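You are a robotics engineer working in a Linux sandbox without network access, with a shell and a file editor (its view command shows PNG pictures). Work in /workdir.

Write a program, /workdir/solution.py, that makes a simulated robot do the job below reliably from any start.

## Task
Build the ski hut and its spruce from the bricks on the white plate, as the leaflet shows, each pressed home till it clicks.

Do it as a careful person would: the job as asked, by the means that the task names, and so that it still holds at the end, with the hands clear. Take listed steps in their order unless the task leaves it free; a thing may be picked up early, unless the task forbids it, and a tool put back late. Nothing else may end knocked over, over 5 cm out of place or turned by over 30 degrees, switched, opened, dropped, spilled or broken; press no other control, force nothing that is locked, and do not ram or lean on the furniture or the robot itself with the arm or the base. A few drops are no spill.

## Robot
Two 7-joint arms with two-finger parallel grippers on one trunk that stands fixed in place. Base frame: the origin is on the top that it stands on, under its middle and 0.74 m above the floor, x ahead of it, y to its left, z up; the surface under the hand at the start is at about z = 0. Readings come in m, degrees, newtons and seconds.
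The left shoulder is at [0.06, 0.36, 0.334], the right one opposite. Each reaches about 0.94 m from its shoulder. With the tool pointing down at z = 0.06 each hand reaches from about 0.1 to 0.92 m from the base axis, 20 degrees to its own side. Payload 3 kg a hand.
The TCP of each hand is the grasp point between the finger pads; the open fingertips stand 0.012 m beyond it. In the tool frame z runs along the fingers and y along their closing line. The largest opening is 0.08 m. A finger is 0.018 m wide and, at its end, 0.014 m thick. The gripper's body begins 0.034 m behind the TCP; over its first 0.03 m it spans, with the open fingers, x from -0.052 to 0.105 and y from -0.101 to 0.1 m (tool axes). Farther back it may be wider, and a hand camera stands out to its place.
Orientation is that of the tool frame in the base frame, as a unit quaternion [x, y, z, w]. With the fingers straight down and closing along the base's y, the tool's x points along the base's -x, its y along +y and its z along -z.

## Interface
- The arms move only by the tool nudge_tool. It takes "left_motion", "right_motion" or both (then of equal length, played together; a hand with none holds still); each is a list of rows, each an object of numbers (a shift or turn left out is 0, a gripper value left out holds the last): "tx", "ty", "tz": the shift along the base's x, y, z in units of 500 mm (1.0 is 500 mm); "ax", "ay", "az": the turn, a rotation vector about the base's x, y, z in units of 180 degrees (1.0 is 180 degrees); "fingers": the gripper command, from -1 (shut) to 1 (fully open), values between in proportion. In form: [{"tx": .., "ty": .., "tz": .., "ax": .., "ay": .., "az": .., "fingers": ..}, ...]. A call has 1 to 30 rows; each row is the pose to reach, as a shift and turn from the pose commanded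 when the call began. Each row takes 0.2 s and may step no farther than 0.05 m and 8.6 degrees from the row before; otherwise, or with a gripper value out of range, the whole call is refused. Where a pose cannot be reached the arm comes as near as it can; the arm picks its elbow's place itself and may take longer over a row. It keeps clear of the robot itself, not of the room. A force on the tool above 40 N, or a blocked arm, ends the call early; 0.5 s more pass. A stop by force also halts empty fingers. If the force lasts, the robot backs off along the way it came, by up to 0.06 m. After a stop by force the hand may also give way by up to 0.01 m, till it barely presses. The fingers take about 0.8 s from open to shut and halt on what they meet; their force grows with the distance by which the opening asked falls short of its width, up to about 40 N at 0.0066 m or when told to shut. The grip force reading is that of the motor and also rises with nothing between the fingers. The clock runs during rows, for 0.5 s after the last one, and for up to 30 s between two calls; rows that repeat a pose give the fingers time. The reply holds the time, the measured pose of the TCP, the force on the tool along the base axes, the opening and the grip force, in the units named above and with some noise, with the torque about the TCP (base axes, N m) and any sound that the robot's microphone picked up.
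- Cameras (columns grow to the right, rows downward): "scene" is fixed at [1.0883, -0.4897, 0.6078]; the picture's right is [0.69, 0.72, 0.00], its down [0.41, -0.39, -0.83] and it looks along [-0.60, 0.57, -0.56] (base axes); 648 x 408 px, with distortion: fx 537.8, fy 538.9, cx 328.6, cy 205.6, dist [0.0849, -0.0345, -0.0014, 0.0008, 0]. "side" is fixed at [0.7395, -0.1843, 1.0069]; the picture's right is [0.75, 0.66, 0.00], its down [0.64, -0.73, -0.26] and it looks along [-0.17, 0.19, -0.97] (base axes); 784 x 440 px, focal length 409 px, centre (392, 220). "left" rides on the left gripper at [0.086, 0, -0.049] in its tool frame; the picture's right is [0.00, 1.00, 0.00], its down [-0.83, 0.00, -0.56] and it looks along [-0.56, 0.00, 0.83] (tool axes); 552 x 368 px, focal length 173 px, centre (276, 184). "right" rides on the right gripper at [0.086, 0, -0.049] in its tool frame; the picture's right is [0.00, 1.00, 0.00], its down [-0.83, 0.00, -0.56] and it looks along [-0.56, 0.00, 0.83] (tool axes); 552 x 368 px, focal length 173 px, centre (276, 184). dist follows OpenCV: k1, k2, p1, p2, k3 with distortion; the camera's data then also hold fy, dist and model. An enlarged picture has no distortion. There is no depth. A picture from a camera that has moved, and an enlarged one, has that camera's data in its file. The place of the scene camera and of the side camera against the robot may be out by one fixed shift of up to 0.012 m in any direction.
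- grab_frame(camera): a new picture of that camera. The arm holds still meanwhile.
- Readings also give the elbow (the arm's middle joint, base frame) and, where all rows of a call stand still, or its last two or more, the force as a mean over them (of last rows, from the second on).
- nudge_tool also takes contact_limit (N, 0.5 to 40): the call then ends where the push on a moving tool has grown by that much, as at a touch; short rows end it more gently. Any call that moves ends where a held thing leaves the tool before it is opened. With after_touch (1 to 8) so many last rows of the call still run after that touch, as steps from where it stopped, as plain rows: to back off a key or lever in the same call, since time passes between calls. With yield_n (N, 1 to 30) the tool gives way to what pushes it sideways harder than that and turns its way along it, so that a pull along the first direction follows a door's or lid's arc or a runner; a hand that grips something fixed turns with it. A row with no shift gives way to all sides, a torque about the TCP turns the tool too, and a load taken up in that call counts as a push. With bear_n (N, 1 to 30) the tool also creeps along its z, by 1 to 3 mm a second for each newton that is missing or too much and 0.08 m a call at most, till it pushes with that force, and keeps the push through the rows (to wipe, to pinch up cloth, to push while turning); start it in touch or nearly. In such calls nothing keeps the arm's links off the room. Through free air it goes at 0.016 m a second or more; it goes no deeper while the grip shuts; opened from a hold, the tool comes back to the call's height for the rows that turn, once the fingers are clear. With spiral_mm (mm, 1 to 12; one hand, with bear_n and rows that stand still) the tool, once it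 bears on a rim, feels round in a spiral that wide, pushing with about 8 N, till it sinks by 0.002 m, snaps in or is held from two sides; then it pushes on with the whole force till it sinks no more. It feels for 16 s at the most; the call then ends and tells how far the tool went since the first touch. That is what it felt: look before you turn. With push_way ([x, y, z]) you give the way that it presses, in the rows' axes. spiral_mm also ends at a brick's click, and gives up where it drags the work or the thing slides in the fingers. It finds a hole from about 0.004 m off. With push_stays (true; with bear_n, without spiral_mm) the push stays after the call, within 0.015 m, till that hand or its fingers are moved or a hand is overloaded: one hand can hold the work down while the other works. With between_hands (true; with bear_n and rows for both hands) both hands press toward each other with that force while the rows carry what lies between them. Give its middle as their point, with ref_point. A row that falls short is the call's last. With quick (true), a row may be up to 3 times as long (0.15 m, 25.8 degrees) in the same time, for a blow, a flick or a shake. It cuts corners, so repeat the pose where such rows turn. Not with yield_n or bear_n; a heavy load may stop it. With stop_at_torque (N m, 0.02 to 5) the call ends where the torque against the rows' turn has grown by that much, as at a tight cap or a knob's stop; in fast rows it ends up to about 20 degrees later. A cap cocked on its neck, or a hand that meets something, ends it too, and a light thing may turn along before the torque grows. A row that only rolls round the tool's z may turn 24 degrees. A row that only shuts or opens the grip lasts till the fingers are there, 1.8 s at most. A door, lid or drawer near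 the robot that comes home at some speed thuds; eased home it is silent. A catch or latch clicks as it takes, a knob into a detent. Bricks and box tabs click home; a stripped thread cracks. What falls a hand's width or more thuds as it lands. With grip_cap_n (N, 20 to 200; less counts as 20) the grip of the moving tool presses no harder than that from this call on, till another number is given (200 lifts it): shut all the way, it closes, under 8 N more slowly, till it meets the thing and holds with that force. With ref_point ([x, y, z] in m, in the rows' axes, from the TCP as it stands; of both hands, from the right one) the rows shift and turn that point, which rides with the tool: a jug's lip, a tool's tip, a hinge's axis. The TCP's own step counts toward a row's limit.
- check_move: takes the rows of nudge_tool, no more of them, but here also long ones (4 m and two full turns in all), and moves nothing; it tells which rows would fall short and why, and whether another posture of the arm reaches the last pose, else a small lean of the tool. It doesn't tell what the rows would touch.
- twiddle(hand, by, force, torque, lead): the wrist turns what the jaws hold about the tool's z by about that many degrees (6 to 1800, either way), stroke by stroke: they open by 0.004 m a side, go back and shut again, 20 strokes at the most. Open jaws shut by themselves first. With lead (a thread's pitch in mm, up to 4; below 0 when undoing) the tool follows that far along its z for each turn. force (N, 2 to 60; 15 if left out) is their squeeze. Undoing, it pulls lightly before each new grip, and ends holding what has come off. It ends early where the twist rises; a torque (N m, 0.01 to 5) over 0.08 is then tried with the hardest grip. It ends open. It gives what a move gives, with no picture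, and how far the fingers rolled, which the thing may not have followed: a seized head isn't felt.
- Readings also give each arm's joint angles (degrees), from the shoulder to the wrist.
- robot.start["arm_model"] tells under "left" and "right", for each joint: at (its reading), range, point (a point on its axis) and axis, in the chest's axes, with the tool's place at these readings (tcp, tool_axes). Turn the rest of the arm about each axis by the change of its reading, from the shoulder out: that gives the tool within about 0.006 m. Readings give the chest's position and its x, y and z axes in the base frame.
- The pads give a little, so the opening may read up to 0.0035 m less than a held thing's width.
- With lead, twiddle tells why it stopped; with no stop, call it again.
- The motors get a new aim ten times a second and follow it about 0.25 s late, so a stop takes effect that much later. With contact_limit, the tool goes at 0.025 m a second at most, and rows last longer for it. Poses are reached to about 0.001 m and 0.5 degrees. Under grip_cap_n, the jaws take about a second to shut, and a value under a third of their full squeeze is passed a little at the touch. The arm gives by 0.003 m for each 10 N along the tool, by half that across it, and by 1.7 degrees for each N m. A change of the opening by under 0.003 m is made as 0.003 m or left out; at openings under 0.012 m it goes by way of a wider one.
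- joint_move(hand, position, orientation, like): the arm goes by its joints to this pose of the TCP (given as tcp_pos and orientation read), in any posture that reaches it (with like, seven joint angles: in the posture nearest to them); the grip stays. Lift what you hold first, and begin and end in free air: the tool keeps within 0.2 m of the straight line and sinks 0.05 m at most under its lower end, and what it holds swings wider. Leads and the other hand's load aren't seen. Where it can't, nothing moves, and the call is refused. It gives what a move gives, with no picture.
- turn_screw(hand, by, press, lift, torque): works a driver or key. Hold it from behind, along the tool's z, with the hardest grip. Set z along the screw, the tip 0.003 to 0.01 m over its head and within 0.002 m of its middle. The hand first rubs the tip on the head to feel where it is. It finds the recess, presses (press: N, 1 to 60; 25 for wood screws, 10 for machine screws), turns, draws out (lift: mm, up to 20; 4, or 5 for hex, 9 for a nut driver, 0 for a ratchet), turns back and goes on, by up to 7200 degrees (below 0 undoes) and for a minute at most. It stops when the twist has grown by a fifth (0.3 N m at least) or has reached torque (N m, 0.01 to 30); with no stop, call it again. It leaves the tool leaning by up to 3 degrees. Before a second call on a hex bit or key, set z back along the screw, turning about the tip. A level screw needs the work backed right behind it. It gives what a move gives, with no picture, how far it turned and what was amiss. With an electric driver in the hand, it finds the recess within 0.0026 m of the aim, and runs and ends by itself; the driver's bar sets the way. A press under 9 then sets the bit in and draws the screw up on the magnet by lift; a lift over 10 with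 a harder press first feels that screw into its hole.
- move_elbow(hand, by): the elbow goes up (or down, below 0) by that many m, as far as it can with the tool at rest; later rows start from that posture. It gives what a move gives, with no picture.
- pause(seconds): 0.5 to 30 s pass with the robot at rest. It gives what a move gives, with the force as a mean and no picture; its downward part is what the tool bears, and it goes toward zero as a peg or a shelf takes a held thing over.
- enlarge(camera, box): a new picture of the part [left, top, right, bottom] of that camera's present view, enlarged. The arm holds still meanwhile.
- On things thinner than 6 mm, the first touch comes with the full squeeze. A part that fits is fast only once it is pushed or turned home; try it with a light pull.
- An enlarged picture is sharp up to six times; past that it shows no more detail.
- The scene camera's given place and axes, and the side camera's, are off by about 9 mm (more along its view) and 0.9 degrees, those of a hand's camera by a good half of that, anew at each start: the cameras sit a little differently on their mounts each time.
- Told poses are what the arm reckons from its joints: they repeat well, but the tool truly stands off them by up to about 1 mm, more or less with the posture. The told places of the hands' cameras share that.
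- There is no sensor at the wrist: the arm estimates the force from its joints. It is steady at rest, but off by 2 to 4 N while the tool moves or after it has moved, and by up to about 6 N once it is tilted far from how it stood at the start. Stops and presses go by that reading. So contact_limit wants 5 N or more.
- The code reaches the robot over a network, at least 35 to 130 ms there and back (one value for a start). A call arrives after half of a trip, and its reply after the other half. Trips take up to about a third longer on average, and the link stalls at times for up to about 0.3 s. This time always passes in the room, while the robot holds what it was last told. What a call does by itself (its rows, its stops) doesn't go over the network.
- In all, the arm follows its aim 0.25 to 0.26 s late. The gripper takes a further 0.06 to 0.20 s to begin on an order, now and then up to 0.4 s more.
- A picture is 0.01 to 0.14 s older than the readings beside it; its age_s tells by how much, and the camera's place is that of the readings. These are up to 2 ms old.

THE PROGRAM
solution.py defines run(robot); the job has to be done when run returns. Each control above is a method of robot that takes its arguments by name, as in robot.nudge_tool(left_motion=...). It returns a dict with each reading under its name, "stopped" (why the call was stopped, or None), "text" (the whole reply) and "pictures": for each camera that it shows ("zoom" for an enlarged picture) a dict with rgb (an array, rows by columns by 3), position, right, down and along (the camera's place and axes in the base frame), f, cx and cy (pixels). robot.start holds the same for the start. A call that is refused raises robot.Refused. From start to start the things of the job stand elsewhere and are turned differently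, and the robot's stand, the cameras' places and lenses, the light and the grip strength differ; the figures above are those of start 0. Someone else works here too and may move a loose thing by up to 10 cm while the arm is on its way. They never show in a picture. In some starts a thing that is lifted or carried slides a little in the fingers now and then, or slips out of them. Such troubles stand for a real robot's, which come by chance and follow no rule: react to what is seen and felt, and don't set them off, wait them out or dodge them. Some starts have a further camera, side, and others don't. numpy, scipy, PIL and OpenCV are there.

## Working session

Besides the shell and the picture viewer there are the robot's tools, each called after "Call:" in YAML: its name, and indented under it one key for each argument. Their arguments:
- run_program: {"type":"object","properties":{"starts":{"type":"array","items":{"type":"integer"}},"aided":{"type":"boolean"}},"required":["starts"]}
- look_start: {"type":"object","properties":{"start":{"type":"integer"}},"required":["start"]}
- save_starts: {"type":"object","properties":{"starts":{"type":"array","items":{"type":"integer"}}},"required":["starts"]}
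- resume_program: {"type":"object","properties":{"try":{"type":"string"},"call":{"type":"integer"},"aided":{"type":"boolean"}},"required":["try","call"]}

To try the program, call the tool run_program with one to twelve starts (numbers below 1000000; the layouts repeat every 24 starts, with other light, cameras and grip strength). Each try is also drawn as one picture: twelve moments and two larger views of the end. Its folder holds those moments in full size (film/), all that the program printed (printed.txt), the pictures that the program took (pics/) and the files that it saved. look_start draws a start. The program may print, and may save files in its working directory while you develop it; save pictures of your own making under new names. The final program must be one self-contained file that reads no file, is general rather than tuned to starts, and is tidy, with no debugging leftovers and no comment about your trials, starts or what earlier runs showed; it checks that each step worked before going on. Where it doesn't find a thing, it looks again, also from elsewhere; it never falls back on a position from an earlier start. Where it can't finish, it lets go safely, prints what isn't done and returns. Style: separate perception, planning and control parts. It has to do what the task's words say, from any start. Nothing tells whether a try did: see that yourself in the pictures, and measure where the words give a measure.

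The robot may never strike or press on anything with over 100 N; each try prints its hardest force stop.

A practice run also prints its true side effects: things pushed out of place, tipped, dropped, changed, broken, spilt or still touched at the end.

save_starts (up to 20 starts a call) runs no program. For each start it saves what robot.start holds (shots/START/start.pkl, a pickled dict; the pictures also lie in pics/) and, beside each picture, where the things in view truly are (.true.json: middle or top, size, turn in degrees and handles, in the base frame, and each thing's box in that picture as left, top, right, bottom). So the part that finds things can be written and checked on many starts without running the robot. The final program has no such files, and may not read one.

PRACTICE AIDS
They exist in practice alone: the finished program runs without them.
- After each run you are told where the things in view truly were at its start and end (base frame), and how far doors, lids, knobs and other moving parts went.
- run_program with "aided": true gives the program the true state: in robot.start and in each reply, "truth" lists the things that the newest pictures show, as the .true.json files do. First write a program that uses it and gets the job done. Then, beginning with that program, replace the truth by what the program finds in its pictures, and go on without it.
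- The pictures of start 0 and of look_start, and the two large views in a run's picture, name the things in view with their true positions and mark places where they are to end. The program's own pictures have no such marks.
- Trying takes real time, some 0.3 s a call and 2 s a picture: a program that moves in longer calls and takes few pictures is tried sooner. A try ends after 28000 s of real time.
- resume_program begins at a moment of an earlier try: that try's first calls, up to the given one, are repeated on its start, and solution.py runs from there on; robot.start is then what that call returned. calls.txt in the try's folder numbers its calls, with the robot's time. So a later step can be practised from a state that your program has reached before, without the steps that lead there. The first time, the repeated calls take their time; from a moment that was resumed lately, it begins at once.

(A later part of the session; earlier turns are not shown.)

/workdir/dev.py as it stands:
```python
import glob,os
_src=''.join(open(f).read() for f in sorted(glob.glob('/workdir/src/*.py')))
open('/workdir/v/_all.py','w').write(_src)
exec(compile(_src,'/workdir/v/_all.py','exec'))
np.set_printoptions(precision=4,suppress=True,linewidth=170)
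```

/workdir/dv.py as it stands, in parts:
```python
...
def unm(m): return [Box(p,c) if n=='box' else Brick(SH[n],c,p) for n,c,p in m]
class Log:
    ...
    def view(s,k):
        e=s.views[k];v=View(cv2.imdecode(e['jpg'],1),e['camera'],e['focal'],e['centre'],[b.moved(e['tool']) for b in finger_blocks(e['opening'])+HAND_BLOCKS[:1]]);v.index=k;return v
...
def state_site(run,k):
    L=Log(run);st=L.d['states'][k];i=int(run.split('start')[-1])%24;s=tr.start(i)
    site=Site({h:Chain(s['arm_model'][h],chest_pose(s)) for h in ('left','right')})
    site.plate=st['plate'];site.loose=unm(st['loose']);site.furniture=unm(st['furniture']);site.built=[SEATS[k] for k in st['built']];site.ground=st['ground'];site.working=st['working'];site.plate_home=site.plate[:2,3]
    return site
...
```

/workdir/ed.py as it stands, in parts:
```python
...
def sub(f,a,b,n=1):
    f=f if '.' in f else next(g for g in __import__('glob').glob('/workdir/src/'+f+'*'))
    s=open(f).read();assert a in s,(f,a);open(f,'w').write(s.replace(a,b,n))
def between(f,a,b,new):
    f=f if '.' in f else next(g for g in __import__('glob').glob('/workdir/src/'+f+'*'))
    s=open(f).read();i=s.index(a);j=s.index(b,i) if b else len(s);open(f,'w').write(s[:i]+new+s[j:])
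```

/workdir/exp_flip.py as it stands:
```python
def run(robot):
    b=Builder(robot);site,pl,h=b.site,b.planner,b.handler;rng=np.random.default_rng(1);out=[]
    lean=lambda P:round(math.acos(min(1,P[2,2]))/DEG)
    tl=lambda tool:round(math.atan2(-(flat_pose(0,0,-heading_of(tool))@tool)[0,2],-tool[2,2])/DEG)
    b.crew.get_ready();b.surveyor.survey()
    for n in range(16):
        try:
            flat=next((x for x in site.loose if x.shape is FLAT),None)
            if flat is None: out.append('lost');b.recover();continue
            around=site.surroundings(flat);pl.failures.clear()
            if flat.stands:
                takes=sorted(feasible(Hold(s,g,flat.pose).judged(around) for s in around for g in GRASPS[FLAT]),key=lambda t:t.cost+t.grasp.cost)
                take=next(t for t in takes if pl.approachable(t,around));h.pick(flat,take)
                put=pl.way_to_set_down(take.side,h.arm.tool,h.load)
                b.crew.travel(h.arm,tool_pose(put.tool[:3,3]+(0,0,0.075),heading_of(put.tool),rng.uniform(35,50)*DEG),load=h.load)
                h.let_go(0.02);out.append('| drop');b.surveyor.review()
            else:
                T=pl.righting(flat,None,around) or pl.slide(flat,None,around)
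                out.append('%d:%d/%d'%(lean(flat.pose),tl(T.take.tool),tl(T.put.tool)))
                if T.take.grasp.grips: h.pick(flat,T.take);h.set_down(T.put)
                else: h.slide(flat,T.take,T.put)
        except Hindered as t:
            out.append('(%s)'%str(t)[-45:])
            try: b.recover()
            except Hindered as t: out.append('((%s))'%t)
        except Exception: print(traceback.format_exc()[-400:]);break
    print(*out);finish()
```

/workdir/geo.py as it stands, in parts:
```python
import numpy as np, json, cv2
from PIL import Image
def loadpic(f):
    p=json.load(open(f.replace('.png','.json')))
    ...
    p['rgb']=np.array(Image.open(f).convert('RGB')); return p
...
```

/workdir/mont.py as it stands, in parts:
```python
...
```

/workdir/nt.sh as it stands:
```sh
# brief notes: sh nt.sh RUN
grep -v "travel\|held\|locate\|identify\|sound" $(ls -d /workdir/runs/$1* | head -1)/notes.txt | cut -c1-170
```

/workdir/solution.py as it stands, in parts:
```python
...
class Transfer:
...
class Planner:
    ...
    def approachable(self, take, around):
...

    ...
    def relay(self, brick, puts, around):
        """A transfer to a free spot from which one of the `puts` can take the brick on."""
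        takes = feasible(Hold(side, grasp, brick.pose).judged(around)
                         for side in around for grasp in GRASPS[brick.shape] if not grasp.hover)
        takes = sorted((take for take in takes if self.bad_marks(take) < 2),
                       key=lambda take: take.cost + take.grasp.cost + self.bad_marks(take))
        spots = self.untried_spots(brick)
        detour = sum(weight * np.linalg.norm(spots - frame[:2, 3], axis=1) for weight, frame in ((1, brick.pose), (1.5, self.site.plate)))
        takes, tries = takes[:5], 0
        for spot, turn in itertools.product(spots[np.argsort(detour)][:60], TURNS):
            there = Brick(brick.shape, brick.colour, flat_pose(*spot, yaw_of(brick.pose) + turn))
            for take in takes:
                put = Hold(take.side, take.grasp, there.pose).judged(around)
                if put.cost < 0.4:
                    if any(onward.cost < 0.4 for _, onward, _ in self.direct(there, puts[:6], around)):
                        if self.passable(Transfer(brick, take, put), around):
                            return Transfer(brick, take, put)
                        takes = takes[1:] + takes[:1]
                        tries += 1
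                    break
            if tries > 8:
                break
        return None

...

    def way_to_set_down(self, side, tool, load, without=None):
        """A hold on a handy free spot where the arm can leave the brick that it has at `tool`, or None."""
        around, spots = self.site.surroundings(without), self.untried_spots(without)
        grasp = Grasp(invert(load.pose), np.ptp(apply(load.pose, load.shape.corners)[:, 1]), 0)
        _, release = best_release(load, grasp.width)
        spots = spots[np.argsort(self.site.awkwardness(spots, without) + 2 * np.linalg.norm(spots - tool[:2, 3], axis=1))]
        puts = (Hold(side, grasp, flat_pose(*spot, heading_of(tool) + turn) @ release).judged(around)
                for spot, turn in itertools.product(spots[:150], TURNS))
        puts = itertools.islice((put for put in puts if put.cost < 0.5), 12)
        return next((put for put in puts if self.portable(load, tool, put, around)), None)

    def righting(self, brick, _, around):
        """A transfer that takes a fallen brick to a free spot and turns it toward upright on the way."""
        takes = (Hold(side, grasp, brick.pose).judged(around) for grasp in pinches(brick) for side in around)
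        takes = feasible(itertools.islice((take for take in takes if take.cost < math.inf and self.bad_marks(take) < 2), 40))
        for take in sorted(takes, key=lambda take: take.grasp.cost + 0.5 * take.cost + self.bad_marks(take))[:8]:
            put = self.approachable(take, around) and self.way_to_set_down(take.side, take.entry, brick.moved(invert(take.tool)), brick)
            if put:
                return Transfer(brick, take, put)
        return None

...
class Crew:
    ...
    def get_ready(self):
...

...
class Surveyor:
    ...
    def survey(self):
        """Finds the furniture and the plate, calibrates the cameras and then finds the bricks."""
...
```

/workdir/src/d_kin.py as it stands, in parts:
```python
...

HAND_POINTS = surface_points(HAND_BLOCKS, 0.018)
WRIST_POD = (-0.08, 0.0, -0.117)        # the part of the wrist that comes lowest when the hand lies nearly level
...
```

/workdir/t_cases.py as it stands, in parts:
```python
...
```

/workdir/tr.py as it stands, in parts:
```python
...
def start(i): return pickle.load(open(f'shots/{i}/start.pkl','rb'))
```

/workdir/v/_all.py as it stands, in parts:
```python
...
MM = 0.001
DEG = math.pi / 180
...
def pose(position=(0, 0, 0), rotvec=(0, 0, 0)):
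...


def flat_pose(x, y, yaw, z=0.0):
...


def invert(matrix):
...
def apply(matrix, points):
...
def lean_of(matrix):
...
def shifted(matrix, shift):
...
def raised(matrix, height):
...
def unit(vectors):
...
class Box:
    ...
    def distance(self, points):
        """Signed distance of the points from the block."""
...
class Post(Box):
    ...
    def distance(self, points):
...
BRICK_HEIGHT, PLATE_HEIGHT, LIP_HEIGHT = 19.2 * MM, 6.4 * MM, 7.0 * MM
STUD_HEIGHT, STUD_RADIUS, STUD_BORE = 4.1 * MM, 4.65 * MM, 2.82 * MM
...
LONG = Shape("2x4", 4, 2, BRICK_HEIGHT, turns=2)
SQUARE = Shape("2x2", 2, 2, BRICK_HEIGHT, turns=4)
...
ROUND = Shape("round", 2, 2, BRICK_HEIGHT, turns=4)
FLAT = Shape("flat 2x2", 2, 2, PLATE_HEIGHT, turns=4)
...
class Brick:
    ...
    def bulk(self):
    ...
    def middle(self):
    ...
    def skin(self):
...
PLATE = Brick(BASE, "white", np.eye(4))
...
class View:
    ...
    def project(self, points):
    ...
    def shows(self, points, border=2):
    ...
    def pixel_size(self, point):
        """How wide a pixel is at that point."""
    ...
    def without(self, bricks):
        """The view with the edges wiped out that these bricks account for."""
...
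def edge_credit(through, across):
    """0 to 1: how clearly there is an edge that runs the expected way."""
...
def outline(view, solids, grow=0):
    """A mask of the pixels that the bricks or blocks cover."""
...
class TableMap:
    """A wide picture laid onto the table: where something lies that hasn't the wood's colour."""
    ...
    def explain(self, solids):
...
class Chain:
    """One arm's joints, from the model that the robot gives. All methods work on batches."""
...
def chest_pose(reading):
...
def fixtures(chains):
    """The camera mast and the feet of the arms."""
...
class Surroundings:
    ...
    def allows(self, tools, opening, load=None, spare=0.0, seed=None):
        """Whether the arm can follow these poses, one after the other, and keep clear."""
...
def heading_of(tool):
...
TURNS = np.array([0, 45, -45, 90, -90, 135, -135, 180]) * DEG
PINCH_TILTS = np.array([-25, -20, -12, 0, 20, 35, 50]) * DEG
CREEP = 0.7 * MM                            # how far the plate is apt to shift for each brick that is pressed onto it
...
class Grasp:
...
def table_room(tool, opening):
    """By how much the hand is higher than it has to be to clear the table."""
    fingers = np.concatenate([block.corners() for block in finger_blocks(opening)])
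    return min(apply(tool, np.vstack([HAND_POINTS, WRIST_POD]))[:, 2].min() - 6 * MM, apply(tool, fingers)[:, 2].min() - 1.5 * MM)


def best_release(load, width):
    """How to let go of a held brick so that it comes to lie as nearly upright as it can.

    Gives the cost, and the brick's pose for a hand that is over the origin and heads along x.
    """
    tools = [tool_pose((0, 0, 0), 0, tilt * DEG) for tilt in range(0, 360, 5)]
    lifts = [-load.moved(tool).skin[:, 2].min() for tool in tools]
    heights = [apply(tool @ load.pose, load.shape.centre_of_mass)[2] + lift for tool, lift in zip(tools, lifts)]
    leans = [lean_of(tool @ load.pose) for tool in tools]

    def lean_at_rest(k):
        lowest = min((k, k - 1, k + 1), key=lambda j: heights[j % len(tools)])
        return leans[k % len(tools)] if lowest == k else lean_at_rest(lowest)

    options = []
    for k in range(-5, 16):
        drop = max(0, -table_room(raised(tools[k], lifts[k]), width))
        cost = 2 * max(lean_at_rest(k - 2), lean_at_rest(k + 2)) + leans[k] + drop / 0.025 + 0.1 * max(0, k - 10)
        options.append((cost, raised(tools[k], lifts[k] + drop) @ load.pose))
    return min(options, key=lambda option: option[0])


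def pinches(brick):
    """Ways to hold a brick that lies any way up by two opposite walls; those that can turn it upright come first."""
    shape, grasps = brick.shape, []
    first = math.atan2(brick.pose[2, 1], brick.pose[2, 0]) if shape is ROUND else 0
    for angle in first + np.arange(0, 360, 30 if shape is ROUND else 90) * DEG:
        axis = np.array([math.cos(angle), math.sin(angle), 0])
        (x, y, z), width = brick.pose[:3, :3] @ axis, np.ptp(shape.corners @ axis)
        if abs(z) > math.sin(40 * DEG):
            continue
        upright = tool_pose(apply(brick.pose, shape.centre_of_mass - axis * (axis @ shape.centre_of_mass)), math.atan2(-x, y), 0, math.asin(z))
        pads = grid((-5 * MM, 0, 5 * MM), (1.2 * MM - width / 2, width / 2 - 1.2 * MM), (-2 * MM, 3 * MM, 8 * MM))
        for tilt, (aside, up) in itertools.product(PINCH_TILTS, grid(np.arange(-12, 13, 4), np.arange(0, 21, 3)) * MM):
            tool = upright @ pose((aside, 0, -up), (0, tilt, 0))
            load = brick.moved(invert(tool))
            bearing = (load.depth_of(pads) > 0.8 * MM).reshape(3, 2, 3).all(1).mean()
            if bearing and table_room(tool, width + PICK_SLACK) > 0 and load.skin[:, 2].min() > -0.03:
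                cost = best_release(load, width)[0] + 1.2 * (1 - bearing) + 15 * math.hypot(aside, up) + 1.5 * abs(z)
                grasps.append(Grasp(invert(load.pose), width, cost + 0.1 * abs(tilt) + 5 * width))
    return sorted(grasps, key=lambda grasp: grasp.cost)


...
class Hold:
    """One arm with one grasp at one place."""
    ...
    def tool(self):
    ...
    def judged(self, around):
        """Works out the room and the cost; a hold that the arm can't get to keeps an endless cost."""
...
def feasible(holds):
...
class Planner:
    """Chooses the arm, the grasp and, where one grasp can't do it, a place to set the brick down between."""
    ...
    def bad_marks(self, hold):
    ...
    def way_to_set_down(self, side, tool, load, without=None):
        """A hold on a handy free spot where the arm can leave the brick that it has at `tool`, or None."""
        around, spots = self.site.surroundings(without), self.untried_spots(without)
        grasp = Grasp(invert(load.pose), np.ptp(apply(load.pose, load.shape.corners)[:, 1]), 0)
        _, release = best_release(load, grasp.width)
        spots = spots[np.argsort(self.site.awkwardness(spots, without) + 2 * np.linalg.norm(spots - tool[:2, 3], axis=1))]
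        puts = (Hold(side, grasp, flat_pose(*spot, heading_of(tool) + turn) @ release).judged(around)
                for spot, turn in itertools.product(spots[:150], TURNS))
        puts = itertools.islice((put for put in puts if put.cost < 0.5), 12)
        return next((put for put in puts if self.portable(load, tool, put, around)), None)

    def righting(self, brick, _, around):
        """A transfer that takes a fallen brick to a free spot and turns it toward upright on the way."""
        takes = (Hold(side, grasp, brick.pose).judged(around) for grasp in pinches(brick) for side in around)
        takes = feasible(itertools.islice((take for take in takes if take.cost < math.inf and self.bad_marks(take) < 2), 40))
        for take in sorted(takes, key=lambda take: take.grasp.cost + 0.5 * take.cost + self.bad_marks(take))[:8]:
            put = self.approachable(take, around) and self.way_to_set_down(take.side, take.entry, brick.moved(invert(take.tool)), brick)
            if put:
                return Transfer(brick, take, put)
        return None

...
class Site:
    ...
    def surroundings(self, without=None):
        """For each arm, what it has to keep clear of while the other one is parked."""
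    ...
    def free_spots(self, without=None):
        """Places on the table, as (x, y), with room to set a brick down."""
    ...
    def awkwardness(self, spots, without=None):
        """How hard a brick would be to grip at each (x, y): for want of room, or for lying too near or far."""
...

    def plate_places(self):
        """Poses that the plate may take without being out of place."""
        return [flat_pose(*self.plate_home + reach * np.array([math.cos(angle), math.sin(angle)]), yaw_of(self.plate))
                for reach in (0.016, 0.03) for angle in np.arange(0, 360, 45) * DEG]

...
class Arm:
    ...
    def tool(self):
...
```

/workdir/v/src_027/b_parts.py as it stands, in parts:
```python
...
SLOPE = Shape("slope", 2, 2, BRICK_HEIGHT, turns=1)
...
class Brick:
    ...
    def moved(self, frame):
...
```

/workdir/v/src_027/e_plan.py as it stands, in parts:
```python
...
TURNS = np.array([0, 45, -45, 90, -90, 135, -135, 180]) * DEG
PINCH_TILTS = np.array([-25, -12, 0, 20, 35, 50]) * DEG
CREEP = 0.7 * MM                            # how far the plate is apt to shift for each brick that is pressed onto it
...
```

```bash
cd /workdir && cp v/src_027/d_kin.py src/ && python - <<'E'
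from ed import *
sub('e_','[-25, -20, -12, 0, 20, 35, 50]','[-25, -12, 0, 20, 35, 50]')
sub('e_','np.vstack([HAND_POINTS, WRIST_POD])','HAND_POINTS')
between('e_','    options = []\n    for k in range(-5, 16)','def pinches','''    options = []
    for k in range(-5, 11):
        drop, at_rest = max(0, -table_room(raised(tools[k], lifts[k]), width)), max(lean_at_rest(k - 2), lean_at_rest(k + 2))
        options.append((at_rest + leans[k] + drop / 0.025, raised(tools[k], lifts[k] + drop) @ load.pose, at_rest > 170 * DEG))
    return min(options, key=lambda option: option[0])


''')
sub('e_','''    Gives the cost, and the brick's pose for a hand that is over the origin and heads along x.
''','''    Gives the cost, the brick's pose for a hand that is over the origin and heads along x, and whether it would fall on its head.
''')
between('e_','        _, release = best_release(load, grasp.width)','        puts = itertools.islice((put for put','''        _, release, topples = best_release(load, grasp.width)
        spots = spots[np.argsort(self.site.awkwardness(spots, without) + 2 * np.linalg.norm(spots - tool[:2, 3], axis=1))]
        frames = self.site.propped(load.shape, release) if topples and lean_of(release) < 140 * DEG else []
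        frames += [flat_pose(*spot, heading_of(tool) + turn) @ release for spot, turn in itertools.product(spots[:150], TURNS)]
        puts = (Hold(side, grasp, frame).judged(around) for frame in frames)
''')
sub('e_','''        takes = feasible(itertools.islice((take for take in takes if take.cost < math.inf and self.bad_marks(take) < 2), 40))
''','''        takes = (take for take in takes if take.cost < math.inf and self.bad_marks(take) < 2)
        takes = itertools.islice((take for take in takes if around[take.side].allows([take.tool], take.grasp.width)), 40)
''')
sub('f_','''    def plate_places(self):''','''    def propped(self, shape, frame):
        """The poses, as steep as `frame`, in which a brick leans with its studs on the rim of a loose one; the handiest first."""
        top, uphill = apply(frame, (0, 0, shape.height + STUD_HEIGHT)), unit((0, 0, 1) - frame[2, 2] * frame[:3, 2])
        contact = top + uphill * (BRICK_HEIGHT - top[2]) / uphill[2]
        facing_x = invert(flat_pose(*contact[:2], math.atan2(frame[1, 2], frame[0, 2]))) @ frame
        frames = [prop.pose @ flat_pose(0, 0, k * 90 * DEG) @ shifted(facing_x, (-prop.shape.half[k % 2] - 2 * MM, 0, 0))
                  for prop in self.loose if prop.stands and prop.shape in (LONG, SQUARE, ROUND) for k in range(4)]
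        return sorted(frames, key=lambda frame: self.awkwardness(frame[None, :2, 3])[0])

    def plate_places(self):''')
E
cat > t_flip.py <<'E'
from dv import *
import sys
lean=lambda P:round(math.acos(min(1,P[2,2]))/DEG)
tl=lambda tool:round(math.atan2(-(flat_pose(0,0,-heading_of(tool))@tool)[0,2],-tool[2,2])/DEG)
rng=np.random.default_rng(0)
for run in sorted(glob.glob('runs/027_*'))[int(sys.argv[1])::2]:
    site=state_site(run,12);spots=site.free_spots()
    p=spots[rng.integers(len(spots))]
    b=Brick(FLAT,'white',flat_pose(*p,rng.uniform(0,6))@pose(rotvec=(180*DEG,0,0)));b.pose[2,3]-=b.skin[:,2].min();b=Brick(FLAT,'white',b.pose)
    site.loose=[x for x in site.loose if x.shape is not FLAT];print(run[-2:],np.round(p,2),end=' ')
    for n in range(4):
        site.loose.append(b);pl=Planner(site);t=time.time();ar=site.surroundings(b)
        T=pl.righting(b,None,ar);site.loose.remove(b)
        if not T: print('NO PINCH',end='');break
        nb=Brick(FLAT,'white',T.put.frame);near=min(site.loose,key=lambda x:x.bulk.distance(nb.skin).min());d=near.bulk.distance(nb.skin).min()
        print('| %d->%d'%(lean(b.pose),lean(T.put.frame)),'drop %.0f'%(1e3*nb.skin[:,2].min()),'%d/%d'%(tl(T.take.tool),tl(T.put.tool)),near if d<.01 else '','%.0f'%(d*1e3),'t%.0f'%(time.time()-t),end=' ')
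        if lean(T.put.frame)<85: break
        axis=unit(np.cross((0,0,1),nb.pose[:3,2]));foot=nb.skin[nb.skin[:,2].argmin()]
        P=pose(foot)@pose(rotvec=axis*(5*DEG if d<.01 else math.pi-lean_of(nb.pose)))@pose(-foot)@nb.pose
        b=Brick(FLAT,'white',P);b=Brick(FLAT,'white',raised(P,-b.skin[:,2].min()))
    print(flush=True)
E
(python t_flip.py 0 > v/f0.txt 2>&1 & python t_flip.py 1; wait; cat v/f0.txt)
```

```text
49 [ 0.6  -0.12] | 180->118 drop 0 -12/50 green 2x2 -0 t1 | 123->78 drop 1 0/45  77 t3 
51 [ 0.45 -0.12] | 180->118 drop 0 -12/50 brown round -0 t1 | 123->66 drop 0 -12/45  86 t2 
53 [0.09 0.18] | 180->120 drop -0 35/-25 green 2x2 0 t1 | 125->55 drop 0 -25/45  75 t2 
55 [ 0.08 -0.15] | 180->120 drop 0 35/-25 green 2x4 0 t1 | 125->55 drop 0 -25/45  77 t2 
57 [ 0.27 -0.18] | 180->118 drop 0 -12/50 green 2x4 -0 t1 | 123->66 drop 0 -12/45  80 t2 
59 [ 0.48 -0.06] | 180->118 drop -0 -12/50  125 t1 | 180->118 drop 0 -12/50  145 t1 | 180->118 drop 0 -12/50  141 t1 | 180->118 drop 0 -12/50  145 t1 
48 [ 0.63 -0.15] | 180->118 drop 0 -12/50 grey 2x2 -0 t1 | 123->63 drop 0 35/-25  67 t2 
50 [0.32 0.18] | 180->118 drop 0 -12/50 grey 2x2 -0 t1 | 123->53 drop 0 -25/45  111 t2 
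52 [ 0.11 -0.12] | 180->118 drop 0 -12/50 green 2x2 -0 t2 | 123->78 drop 0 20/-25  80 t3 
54 [ 0.06 -0.12] NO PINCH
56 [0.27 0.18] | 180->118 drop 0 -12/50 grey 2x2 -0 t1 | 123->66 drop 0 -12/45  90 t2 
58 [ 0.3  -0.24] | 180->118 drop -0 -12/50 green 2x4 -0 t1 | 123->66 drop 0 -12/45  82 t2 
```

```bash
cd /workdir && python - <<'E'
from ed import *
sub('f_','''for prop in self.loose if prop.stands and prop.shape in (LONG, SQUARE, ROUND) for k in range(4)]''','''for prop in self.loose if prop.stands and prop.shape is not FLAT for k in range(1 if prop.shape is SLOPE else 4)]''')
sub('e_','''    def way_to_set_down(self, side, tool, load, without=None):
        """A hold on a handy free spot where the arm can leave the brick that it has at `tool`, or None."""
''','''    def way_to_set_down(self, side, tool, load, without=None, anyhow=True):
        """A hold in a handy place where the arm can leave the brick that it has at `tool`, or None.

        A brick that would fall back on its head is leant on another one; with `anyhow` it may be left to fall.
        """
''')
sub('e_','''        frames += [flat_pose(*spot, heading_of(tool) + turn) @ release for spot, turn in itertools.product(spots[:150], TURNS)]
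''','''        if anyhow or not topples:
            frames += [flat_pose(*spot, heading_of(tool) + turn) @ release for spot, turn in itertools.product(spots[:150], TURNS)]
''')
between('e_','        for take in sorted(takes, key=lambda take: take.grasp.cost + 0.5 * take.cost','            if put:\n                return Transfer(brick, take, put)\n        return None\n\n    def clearing','''        takes = sorted(takes, key=lambda take: take.grasp.cost + 0.5 * take.cost + self.bad_marks(take))[:8]
        for anyhow, take in itertools.product((False, True), [take for take in takes if self.approachable(take, around)]):
            put = self.way_to_set_down(take.side, take.entry, brick.moved(invert(take.tool)), brick, anyhow)
''')
E
grep -n "^SLOPE" -B1 -A3 src/b_parts.py | cut -c1-170; (python t_flip.py 0 > v/f0.txt 2>&1 & python t_flip.py 1; wait; cat v/f0.txt) | cut -c1-150
python - <<'E'
from ed import *
sub('exp_flip.py','b.crew.get_ready();b.surveyor.survey()','b.crew.get_ready();b.surveyor.survey();keep=lambda x:x.colour=="green" or x.shape is ROUND')
sub('exp_flip.py','put.tool[:3,3]+(0,0,0.075),heading_of(put.tool),rng.uniform(35,50)*DEG','put.tool[:3,3]+(0,0,0.05),heading_of(put.tool),rng.uniform(35,50)*DEG')
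E
cat src/*.py dev_log.py exp_flip.py > solution.py; python -c "import solution"
```

```text
129-SQUARE = Shape("2x2", 2, 2, BRICK_HEIGHT, turns=4)
130:SLOPE = Shape("slope", 2, 2, BRICK_HEIGHT, turns=1)
131-ROUND = Shape("round", 2, 2, BRICK_HEIGHT, turns=4)
132-FLAT = Shape("flat 2x2", 2, 2, PLATE_HEIGHT, turns=4)
133-SHAPES = (LONG, SQUARE, SLOPE, ROUND, FLAT)
49 [ 0.6  -0.12] | 180->118 drop 0 -12/50 green 2x2 -0 t1 | 123->78 drop 1 0/45  77 t3 
51 [ 0.45 -0.12] | 180->118 drop 0 -12/50 brown round -0 t1 | 123->66 drop 0 -12/45  86 t2 
53 [0.09 0.18] | 180->120 drop -0 35/-25 green 2x2 0 t1 | 125->55 drop 0 -25/45  75 t2 
55 [ 0.08 -0.15] | 180->120 drop 0 35/-25 green 2x4 0 t2 | 125->55 drop 0 -25/45  77 t3 
57 [ 0.27 -0.18] | 180->118 drop 0 -12/50 green 2x4 -0 t1 | 123->66 drop 0 -12/45  80 t3 
59 [ 0.48 -0.06] | 180->118 drop 0 -12/50 green slope -0 t1 | 123->66 drop 0 -12/45  95 t3 
48 [ 0.63 -0.15] | 180->118 drop 0 -12/50 grey 2x2 -0 t1 | 123->63 drop 0 35/-25  67 t2 
50 [0.32 0.18] | 180->118 drop 0 -12/50 grey 2x2 -0 t1 | 123->53 drop 0 -25/45  111 t3 
52 [ 0.11 -0.12] | 180->118 drop 0 -12/50 green 2x2 -0 t3 | 123->78 drop 0 20/-25  80 t3 
54 [ 0.06 -0.12] NO PINCH
56 [0.27 0.18] | 180->118 drop 0 -12/50 grey 2x2 -0 t1 | 123->66 drop 0 -12/45  90 t2 
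58 [ 0.3  -0.24] | 180->118 drop -0 -12/50 green 2x4 -0 t1 | 123->66 drop 0 -12/45  82 t3 
```

Call:
run_program:
  starts: [0,7,9]

```text
start 0: the program ran to its end; ended at 2423 s after 1605 calls; force stops 0; side effects: none; picture: runs/029_start0/film.png
truly, at the start (base frame, m): white base plate middle [0.539, 0.055, 0.005], turned -178.0 degrees; brown two-by-four brick middle [0.79, 0.116, 0.012], turned -4.0 degrees; brown two-by-two brick middle [0.662, 0.057, 0.012], turned -3.0 degrees; yellow two-by-two brick middle [0.391, 0.074, 0.012], turned 158.0 degrees; brown two-by-four brick middle [0.159, 0.202, 0.012], turned -146.0 degrees; brown two-by-four brick middle [0.676, 0.114, 0.012], turned -164.0 degrees; red two-by-two sloped brick middle [0.533, -0.11, 0.012], turned 96.0 degrees; red two-by-two sloped brick middle [0.238, 0.07, 0.012], turned -172.0 degrees; red two-by-two sloped brick middle [0.545, 0.149, 0.012], turned -83.0 degrees; red two-by-two sloped brick middle [0.658, 0.184, 0.012], turned 139.0 degrees; grey two-by-two brick middle [0.711, -0.135, 0.012], turned 147.0 degrees; white two-by-two building plate middle [0.634, -0.051, 0.005], turned -12.0 degrees; brown round brick middle [0.789, -0.054, 0.012], turned 108.0 degrees; green two-by-four brick middle [0.352, -0.034, 0.012], turned 174.0 degrees; green two-by-two sloped brick middle [0.182, -0.053, 0.012], turned -77.0 degrees; green two-by-two sloped brick middle [0.531, -0.043, 0.012], turned 50.0 degrees
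truly, at the end (base frame, m): white base plate middle [0.539, 0.055, 0.005], turned -178.0 degrees; brown two-by-four brick middle [0.79, 0.116, 0.012], turned -4.0 degrees; brown two-by-two brick middle [0.662, 0.057, 0.012], turned -3.0 degrees; yellow two-by-two brick middle [0.391, 0.074, 0.012], turned 158.0 degrees; brown two-by-four brick middle [0.159, 0.202, 0.012], turned -146.0 degrees; brown two-by-four brick middle [0.676, 0.114, 0.012], turned -164.0 degrees; red two-by-two sloped brick middle [0.533, -0.11, 0.012], turned 96.0 degrees; red two-by-two sloped brick middle [0.238, 0.07, 0.012], turned -172.0 degrees; red two-by-two sloped brick middle [0.545, 0.149, 0.012], turned -83.0 degrees; red two-by-two sloped brick middle [0.658, 0.184, 0.012], turned 139.0 degrees; grey two-by-two brick middle [0.711, -0.135, 0.012], turned 147.0 degrees; white two-by-two building plate middle [0.425, -0.15, 0.013], turned 156.0 degrees; brown round brick middle [0.789, -0.054, 0.012], turned 108.0 degrees; green two-by-four brick middle [0.352, -0.034, 0.012], turned 174.0 degrees; green two-by-two sloped brick middle [0.182, -0.053, 0.012], turned -77.0 degrees; green two-by-two sloped brick middle [0.531, -0.043, 0.012], turned 50.0 degrees
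| drop | drop 175:-12/50 126:50/-25 | drop 177:-12/50 125:-25/45 (the white flat 2x2 isn't where it was) lost lost lost lost lost lost lost lost lost
real 3823 s, cpu 1549 s, 981 views

start 7: the program ran to its end; ended at 1548 s after 1027 calls; force stops 0; side effects: none; picture: runs/029_start7/film.png
truly, at the start (base frame, m): white base plate middle [0.523, 0.122, 0.005], turned 171.0 degrees; brown two-by-four brick middle [0.704, 0.004, 0.012], turned -94.0 degrees; brown two-by-two brick middle [0.617, 0.031, 0.012], turned -166.0 degrees; yellow two-by-two brick middle [0.427, -0.127, 0.012], turned 137.0 degrees; brown two-by-four brick middle [0.255, 0.095, 0.012], turned -54.0 degrees; brown two-by-four brick middle [0.772, 0.109, 0.012], turned -95.0 degrees; red two-by-two sloped brick middle [0.05, 0.121, 0.012], turned 3.0 degrees; red two-by-two sloped brick middle [0.219, -0.146, 0.012], turned 71.0 degrees; red two-by-two sloped brick middle [0.234, -0.012, 0.012], turned -105.0 degrees; red two-by-two sloped brick middle [0.824, 0.183, 0.012], turned 58.0 degrees; grey two-by-two brick middle [0.483, -0.003, 0.012], turned 33.0 degrees; white two-by-two building plate middle [0.819, 0.02, 0.005], turned 11.0 degrees; brown round brick middle [0.671, -0.133, 0.012], turned 82.0 degrees; green two-by-four brick middle [0.593, -0.056, 0.012], turned -7.0 degrees; green two-by-two sloped brick middle [0.397, 0.003, 0.012], turned -98.0 degrees; green two-by-two sloped brick middle [0.332, 0.134, 0.012], turned -7.0 degrees
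truly, at the end (base frame, m): white base plate middle [0.523, 0.122, 0.005], turned 171.0 degrees; brown two-by-four brick middle [0.704, 0.004, 0.012], turned -94.0 degrees; brown two-by-two brick middle [0.617, 0.031, 0.012], turned -166.0 degrees; yellow two-by-two brick middle [0.427, -0.127, 0.012], turned 137.0 degrees; brown two-by-four brick middle [0.255, 0.095, 0.012], turned -54.0 degrees; brown two-by-four brick middle [0.772, 0.109, 0.012], turned -95.0 degrees; red two-by-two sloped brick middle [0.05, 0.121, 0.012], turned 3.0 degrees; red two-by-two sloped brick middle [0.219, -0.146, 0.012], turned 71.0 degrees; red two-by-two sloped brick middle [0.234, -0.012, 0.012], turned -105.0 degrees; red two-by-two sloped brick middle [0.824, 0.183, 0.012], turned 58.0 degrees; grey two-by-two brick middle [0.483, -0.003, 0.012], turned 33.0 degrees; white two-by-two building plate middle [0.411, -0.145, 0.014], turned 47.0 degrees; brown round brick middle [0.671, -0.133, 0.012], turned 82.0 degrees; green two-by-four brick middle [0.593, -0.056, 0.012], turned -7.0 degrees; green two-by-two sloped brick middle [0.397, 0.003, 0.012], turned -98.0 degrees; green two-by-two sloped brick middle [0.332, 0.134, 0.012], turned -7.0 degrees
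| drop 180:-12/50 122:50/-25 | drop 90:35/-20 | drop 176:0/50 134:50/-25 | drop 180:-12/50 121:35/-25 | drop 179:-12/50 119:-25/45 (the white flat 2x2 isn't where it was) lost lost
real 2483 s, cpu 896 s, 561 views

start 9: the program ran to its end; ended at 616 s after 587 calls; force stops 0; side effects: none; picture: runs/029_start9/film.png
truly, at the start (base frame, m): white base plate middle [0.447, 0.069, 0.005], turned -176.0 degrees; brown two-by-four brick middle [0.726, 0.055, 0.012], turned 116.0 degrees; brown two-by-two brick middle [0.59, 0.08, 0.012], turned -151.0 degrees; yellow two-by-two brick middle [0.339, 0.15, 0.012], turned 176.0 degrees; brown two-by-four brick middle [0.099, 0.19, 0.012], turned 41.0 degrees; brown two-by-four brick middle [0.827, -0.124, 0.012], turned 106.0 degrees; red two-by-two sloped brick middle [0.192, -0.194, 0.012], turned -134.0 degrees; red two-by-two sloped brick middle [0.17, 0.024, 0.012], turned 111.0 degrees; red two-by-two sloped brick middle [0.077, 0.097, 0.012], turned 120.0 degrees; red two-by-two sloped brick middle [0.779, -0.02, 0.012], turned 26.0 degrees; grey two-by-two brick middle [0.56, 0.187, 0.012], turned 3.0 degrees; white two-by-two building plate middle [0.63, -0.133, 0.005], turned -119.0 degrees; brown round brick middle [0.631, -0.035, 0.012], turned 41.0 degrees; green two-by-four brick middle [0.387, -0.049, 0.012], turned 113.0 degrees; green two-by-two sloped brick middle [0.256, 0.044, 0.012], turned -40.0 degrees; green two-by-two sloped brick middle [0.334, 0.054, 0.012], turned 4.0 degrees
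truly, at the end (base frame, m): white base plate middle [0.447, 0.069, 0.005], turned -176.0 degrees; brown two-by-four brick middle [0.726, 0.055, 0.012], turned 116.0 degrees; brown two-by-two brick middle [0.59, 0.08, 0.012], turned -151.0 degrees; yellow two-by-two brick middle [0.339, 0.15, 0.012], turned 176.0 degrees; brown two-by-four brick middle [0.099, 0.19, 0.012], turned 41.0 degrees; brown two-by-four brick middle [0.827, -0.124, 0.012], turned 106.0 degrees; red two-by-two sloped brick middle [0.225, -0.145, 0.012], turned -99.0 degrees; red two-by-two sloped brick middle [0.17, 0.025, 0.012], turned 111.0 degrees; red two-by-two sloped brick middle [0.077, 0.097, 0.012], turned 120.0 degrees; red two-by-two sloped brick middle [0.779, -0.02, 0.012], turned 26.0 degrees; grey two-by-two brick middle [0.56, 0.187, 0.012], turned 3.0 degrees; white two-by-two building plate middle [0.129, 0.093, 0.005], turned -59.0 degrees; brown round brick middle [0.631, -0.035, 0.012], turned 41.0 degrees; green two-by-four brick middle [0.387, -0.049, 0.012], turned 113.0 degrees; green two-by-two sloped brick middle [0.256, 0.044, 0.012], turned -40.0 degrees; green two-by-two sloped brick middle [0.334, 0.054, 0.012], turned 4.0 degrees
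| drop (the right arm has no clear way) | drop 179:-12/50 122:-12/45 (the white flat 2x2 isn't where it was) 123:-12/45 (the right arm has no clear way) | drop 175:-12/50 115:20/50 90:20/-25 | drop 176:-12/50 123:50/-25 (the right arm has no clear way) | drop
real 841 s, cpu 166 s, 205 views
```

```bash
cd /workdir && for r in 029_start0 029_start7; do sh nt.sh $r | grep -B4 -A8 "HINDERED the white" | cut -c1-150 | head -16; done; sh nt.sh 029_start9 | grep -B4 "HINDERED the white" | cut -c1-150; cat t_v.py
```

```text
 277.2 v77 fingers 0 0.0311 40.1 (288.30 -268.90 15.80 | -179.97 9.64 110.68)
 286.9 v77 fingers 0.0451 0.0451 0.2 (422.90 -155.70 26.10 | 179.77 -50.16 66.23)
 287.9 v78 recognise [[0.425, -0.151, 0.015]] white flat 2x2 (423.74 -154.28 17.22 | -125.50 0.10 -23.63) lean 125 e 64 cpu 2.5
 296.9 v80 recognise [[0.425, -0.15, 0.014]] None  cpu 2.1
 296.9 v80 HINDERED the white flat 2x2 isn't where it was
 301.0 v100 recognise [[0.459, -0.552, 0.01]] None  cpu 2.0
 301.0 v101 recognise [[0.606, -0.552, 0.01]] None  cpu 2.1
 301.0 v102 recognise [[0.631, -0.552, 0.01]] None  cpu 2.0
 301.0 v103 recognise [[0.434, -0.552, 0.01]] None  cpu 1.9
 301.0 v104 recognise [[0.771, -0.459, 0.01]] None  cpu 2.0
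 301.0 v105 recognise [[0.501, -0.552, 0.01]] None  cpu 1.9
 301.0 v106 recognise [[0.716, -0.552, 0.01]] None  cpu 1.9
 301.0 v107 recognise [[0.656, -0.552, 0.01]] None  cpu 2.0
 510.6 v126 fingers 0 0.0307 43.4 (349.30 -60.00 16.70 | 179.96 11.08 25.89)
 520.7 v126 fingers 0.0447 0.0447 0.1 (405.20 -149.90 26.50 | 179.98 -49.94 46.97)
 521.8 v127 recognise [[0.409, -0.146, 0.014]] white flat 2x2 (406.24 -148.02 16.15 | -179.14 -60.84 46.28) lean 119 e 62 cpu 2.2
 530.4 v129 recognise [[0.409, -0.145, 0.014]] None  cpu 2.2
 530.4 v129 HINDERED the white flat 2x2 isn't where it was
 534.8 v145 recognise [[0.612, -0.552, 0.01]] None  cpu 2.0
 534.8 v146 recognise [[0.505, -0.552, 0.01]] None  cpu 2.0
 534.8 v147 recognise [[0.437, -0.552, 0.01]] None  cpu 2.1
 534.8 v148 recognise [[0.637, -0.552, 0.01]] None  cpu 2.0
 534.8 v149 recognise [[0.54, -0.552, 0.01]] None  cpu 2.0
 534.8 v150 recognise [[0.48, -0.552, 0.01]] None  cpu 1.8
 534.8 v151 recognise [[0.587, -0.552, 0.01]] None  cpu 2.0
 534.8 v152 recognise [[0.687, -0.552, 0.01]] None  cpu 2.0
 197.4 v65 fingers 0 0.031 44.5 (648.40 -235.30 15.80 | -179.69 12.05 -77.81)
 209.5 v65 fingers 0.045 0.0446 0.0 (652.90 -58.80 26.80 | -180.00 -49.92 131.00)
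 210.6 v66 recognise [[0.65, -0.055, 0.015]] white flat 2x2 (651.33 -56.62 17.33 | 179.85 -57.72 130.87) lean 122 e 66 cpu 2.3
 226.0 v68 recognise [[0.648, -0.053, 0.015]] None  cpu 2.1
 226.0 v68 HINDERED the white flat 2x2 isn't where it was
from dv import *
import sys
ims=[]
for a in sys.argv[1:]:
    r,k=a.split(':');L=Log(r);ims.append(L.overlay(int(k),1))
n=min(3,len(ims));ims+= [np.zeros_like(ims[0])]*(-len(ims)%n)
Image.fromarray(np.vstack([np.hstack(ims[i:i+n]) for i in range(0,len(ims),n)])).save('v/a.png')
```

```bash
cd /workdir && python t_v.py 029_start0:78 029_start0:80 029_start0:81 029_start7:129 029_start9:68 029_start0:99
```

```text
(no output)
```

View /workdir/v/a.png

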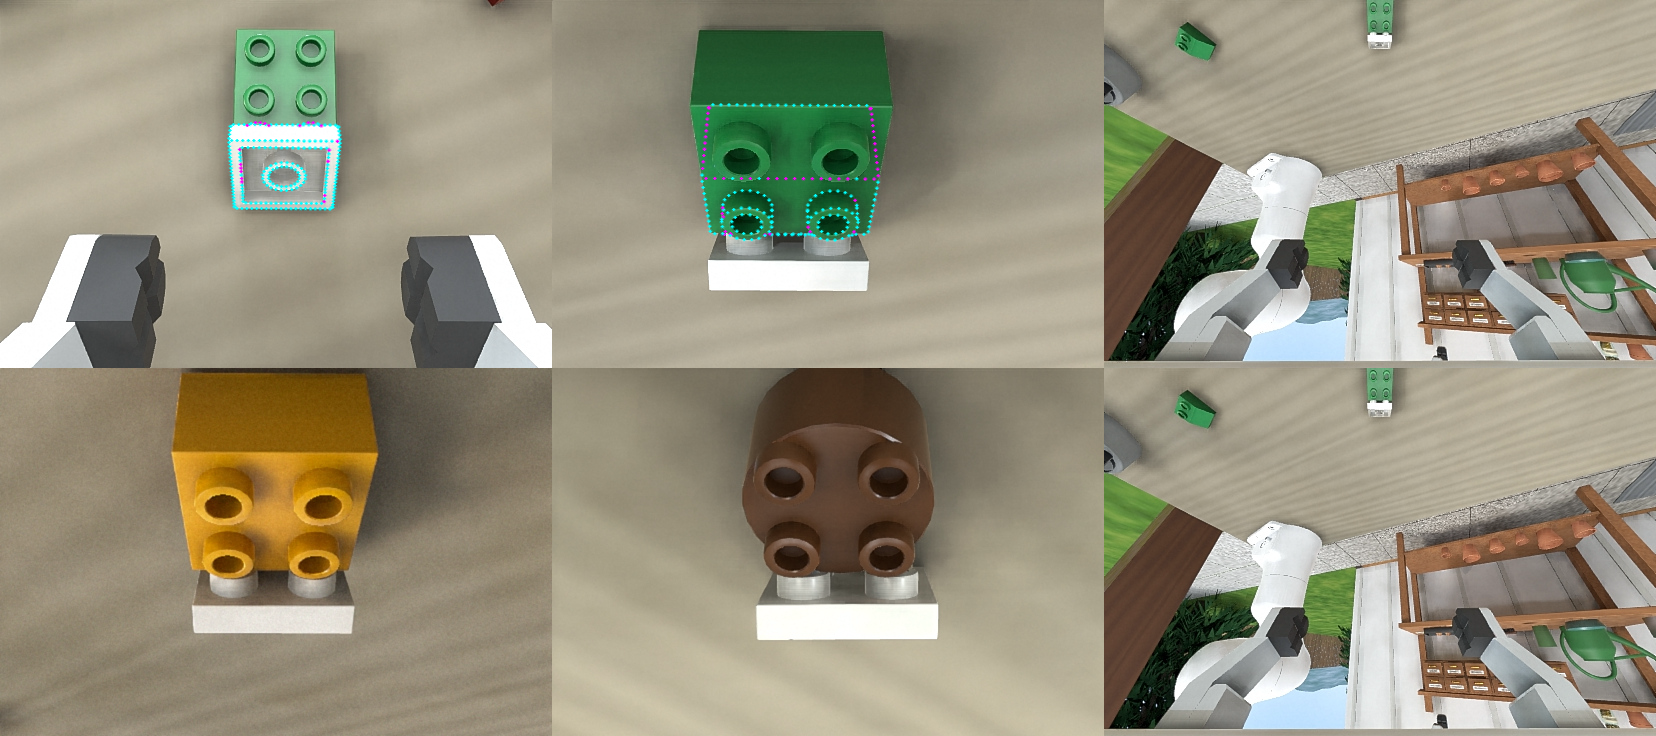

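```bash
cd /workdir && cat > t_lost.py <<'E'
from dv import *
for run,p,k0 in (('029_start0',(0.425,-0.15,0.013),81),('029_start7',(0.411,-0.145,0.014),130)):
    L=Log(run);S=L.site;p=np.array(p);i=int(run.split('t')[-1]);s=tr.start(i)
    fx=fixtures([Chain(s['arm_model'][h],chest_pose(s)) for h in ('left','right')]);loose=unm(S['loose']);last=None;n=0
    for k in range(k0,k0+150):
        e=L.views[k]
        if e['focal']>200 or (last is not None and np.allclose(last,e['camera'],atol=1e-3)): continue
        last=e['camera'];v=L.view(k)
        if not v.shows(p,10): print(k,'out of view');continue
        T=TableMap(v,fx+unm(S['furniture'])+[PLATE.moved(S['plate'])]);T.explain(loose)
        sp=list(itertools.islice(T.spots(),60));d=[math.dist(x[:2],p[:2]) for x in sp]
        px=np.rint(T.view.project(p)).astype(int)
        print(k,np.round(v.eye,2),'spots',len(sp),'rank',[j for j,x in enumerate(d) if x<0.03],'odd',T.odd[px[1]-8:px[1]+9,px[0]-8:px[0]+9].sum(),[np.round(x[:2],2).tolist() for x in sp[:4]])
E
python t_lost.py
```

```text
81 [ 0.47 -0.05  0.31] spots 14 rank [] odd 11 [[0.45, -0.55], [0.6, -0.55], [0.63, -0.55], [0.77, -0.46]]
110 [0.57 0.08 0.45] spots 1 rank [] odd 9 [[1.04, -0.43]]
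115 [0.25 0.16 0.45] spots 1 rank [] odd 10 [[0.04, 0.01]]
121 [ 0.56 -0.08  0.46] spots 1 rank [] odd 4 [[0.92, -0.59]]
127 [ 0.25 -0.17  0.46] spots 1 rank [] odd 0 [[0.04, -0.0]]
133 [ 0.24 -0.22  0.46] spots 3 rank [] odd 24 [[0.02, 0.08], [0.04, -0.0], [0.49, -0.77]]
135 [ 0.24 -0.22  0.46] spots 3 rank [] odd 10 [[0.02, 0.08], [0.04, -0.0], [0.49, -0.77]]
143 [ 0.61 -0.18  0.46] spots 3 rank [] odd 3 [[0.95, -0.65], [1.16, 0.04], [0.96, -0.68]]
145 [ 0.61 -0.18  0.46] spots 3 rank [] odd 8 [[0.95, -0.65], [0.96, -0.68], [1.16, 0.04]]
151 [0.38 0.07 0.46] spots 1 rank [] odd 4 [[0.04, 0.01]]
157 [ 0.55 -0.04  0.46] spots 1 rank [] odd 26 [[0.23, -0.42]]
162 [0.24 0.22 0.45] spots 3 rank [] odd 17 [[0.02, -0.08], [0.04, 0.01], [0.26, 0.45]]
164 [0.24 0.22 0.45] spots 3 rank [] odd 14 [[0.02, -0.08], [0.04, 0.01], [0.24, 0.45]]
173 out of view
175 out of view
177 [ 0.39 -0.07  0.45] spots 3 rank [] odd 23 [[0.8, -0.58], [0.05, 0.0], [0.18, -0.42]]
186 [0.55 0.03 0.45] spots 1 rank [] odd 11 [[0.91, -0.52]]
192 [0.55 0.03 0.37] spots 0 rank [] odd 12 []
197 [0.56 0.09 0.45] spots 2 rank [] odd 10 [[1.04, -0.43], [0.2, -0.42]]
203 [0.25 0.16 0.45] spots 1 rank [] odd 8 [[0.04, 0.01]]
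209 [ 0.56 -0.09  0.46] spots 1 rank [] odd 22 [[0.92, -0.6]]
215 [ 0.25 -0.16  0.46] spots 1 rank [] odd 2 [[0.04, 0.0]]
221 [ 0.24 -0.22  0.46] spots 3 rank [] odd 12 [[0.02, 0.08], [0.04, 0.0], [0.49, -0.77]]
130 [ 0.47 -0.07  0.3 ] spots 11 rank [] odd 0 [[0.65, -0.55], [0.51, -0.55], [0.59, -0.55], [0.48, -0.55]]
155 [0.56 0.08 0.44] spots 1 rank [] odd 0 [[0.47, -0.42]]
157 [0.56 0.08 0.44] spots 1 rank [] odd 0 [[0.47, -0.42]]
159 [0.25 0.16 0.44] spots 1 rank [] odd 0 [[0.01, -0.07]]
161 [0.25 0.16 0.44] spots 1 rank [] odd 0 [[0.01, -0.07]]
165 [ 0.57 -0.09  0.46] spots 7 rank [] odd 0 [[0.92, -0.6], [0.58, -0.43], [0.94, -0.62], [0.94, -0.64]]
180 [ 0.26 -0.16  0.46] spots 9 rank [] odd 0 [[0.4, -0.43], [0.33, -0.43], [0.29, -0.43], [0.18, -0.43]]
203 [ 0.24 -0.23  0.46] spots 20 rank [] odd 0 [[0.02, 0.08], [0.56, -0.78], [0.58, -0.78], [0.53, -0.77]]
236 [ 0.61 -0.18  0.46] spots 8 rank [] odd 0 [[1.16, -0.3], [0.95, -0.66], [0.96, -0.68], [0.76, -0.43]]
243 [0.39 0.06 0.46] spots 0 rank [] odd 0 []
247 [ 0.56 -0.03  0.46] spots 2 rank [] odd 0 [[0.83, 0.45], [0.49, -0.42]]
249 [ 0.56 -0.03  0.46] spots 2 rank [] odd 0 [[0.48, -0.42], [0.83, 0.45]]
257 [0.23 0.22 0.44] spots 1 rank [] odd 0 [[0.01, -0.08]]
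259 [0.23 0.22 0.44] spots 1 rank [] odd 0 [[0.01, -0.08]]
265 out of view
269 [ 0.38 -0.07  0.44] spots 3 rank [] odd 0 [[0.8, -0.57], [0.81, -0.59], [0.83, -0.62]]
```

```bash
cd /workdir && cat > t_dens.py <<'E'
from t_cases import *
def dens(view,bricks,known):
    tensor, span = view.without(known).tensor, 0.014 / view.pixel_size(bricks[0].middle)
    strength = np.sqrt(tensor[..., 0] + tensor[..., 2])
    density = cv2.GaussianBlur(edge_credit(strength, 1.5) * ~outline(view, view.screens, 3), (0, 0), 0.6 * span)
    return (density*outline(view, bricks, grow=int(span))).max()
for run in sorted(glob.glob('runs/027_*'))[::2]:
    L=Log(run);st=L.d['states'][0];known=unm(st['loose'])+[PLATE.moved(st['plate'])];D=[];E=[]
    for f in L.fits[:70]:
        if 'spot' in f and f['pose'] is not None and len(D)<14:
            b=min(known,key=lambda b:math.dist(b.pose[:2,3],f['pose'][:2,3]));v=L.view(f['view'])
            if np.linalg.norm(v.eye-b.middle)<0.3: continue
            D.append(dens(v,[b],known))
            if b.colour in('white','grey'): E.append(dens(v,[b],[k for k in known if k is not b]))
    print(run[-2:],np.round(sorted(D),2),np.round(E,2))
for run,k,p in (('029_start0',78,(0.425,-0.15)),('029_start0',80,(0.425,-0.15)),('029_start7',127,(0.411,-0.145)),('029_start7',129,(0.411,-0.145))):
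    L=Log(run);loose=unm(L.site['loose']);b=min(loose,key=lambda b:math.dist(b.middle[:2],p));print(b,dens(L.view(k),[b],loose))
E
python t_dens.py
```

```text
48 [0.1  0.12 0.14 0.14 0.15 0.16 0.19 0.21 0.22 0.23 0.25 0.29 0.3  0.3 ] [0.4  0.49]
50 [0.05 0.08 0.12 0.14 0.16 0.17 0.17 0.18 0.18 0.21 0.22 0.26 0.35 0.37] [0.41 0.45]
52 [0.11 0.12 0.14 0.15 0.16 0.16 0.18 0.18 0.19 0.19 0.21 0.22 0.22 0.26] [0.48 0.42]
54 [0.14 0.15 0.16 0.16 0.16 0.17 0.17 0.18 0.18 0.21 0.24 0.24 0.32 0.32] [0.43 0.49]
56 [0.18 0.19 0.19 0.22 0.22 0.22 0.23 0.23 0.25 0.27 0.3  0.31 0.36 0.37] [0.53 0.36]
58 [0.03 0.06 0.06 0.07 0.07 0.07 0.08 0.08 0.08 0.08 0.08 0.09 0.17 0.26] [0.32 0.37]
green 2x2 0.5073347
green 2x2 0.14650092
white flat 2x2 0.25635824
white flat 2x2 0.1294898
```

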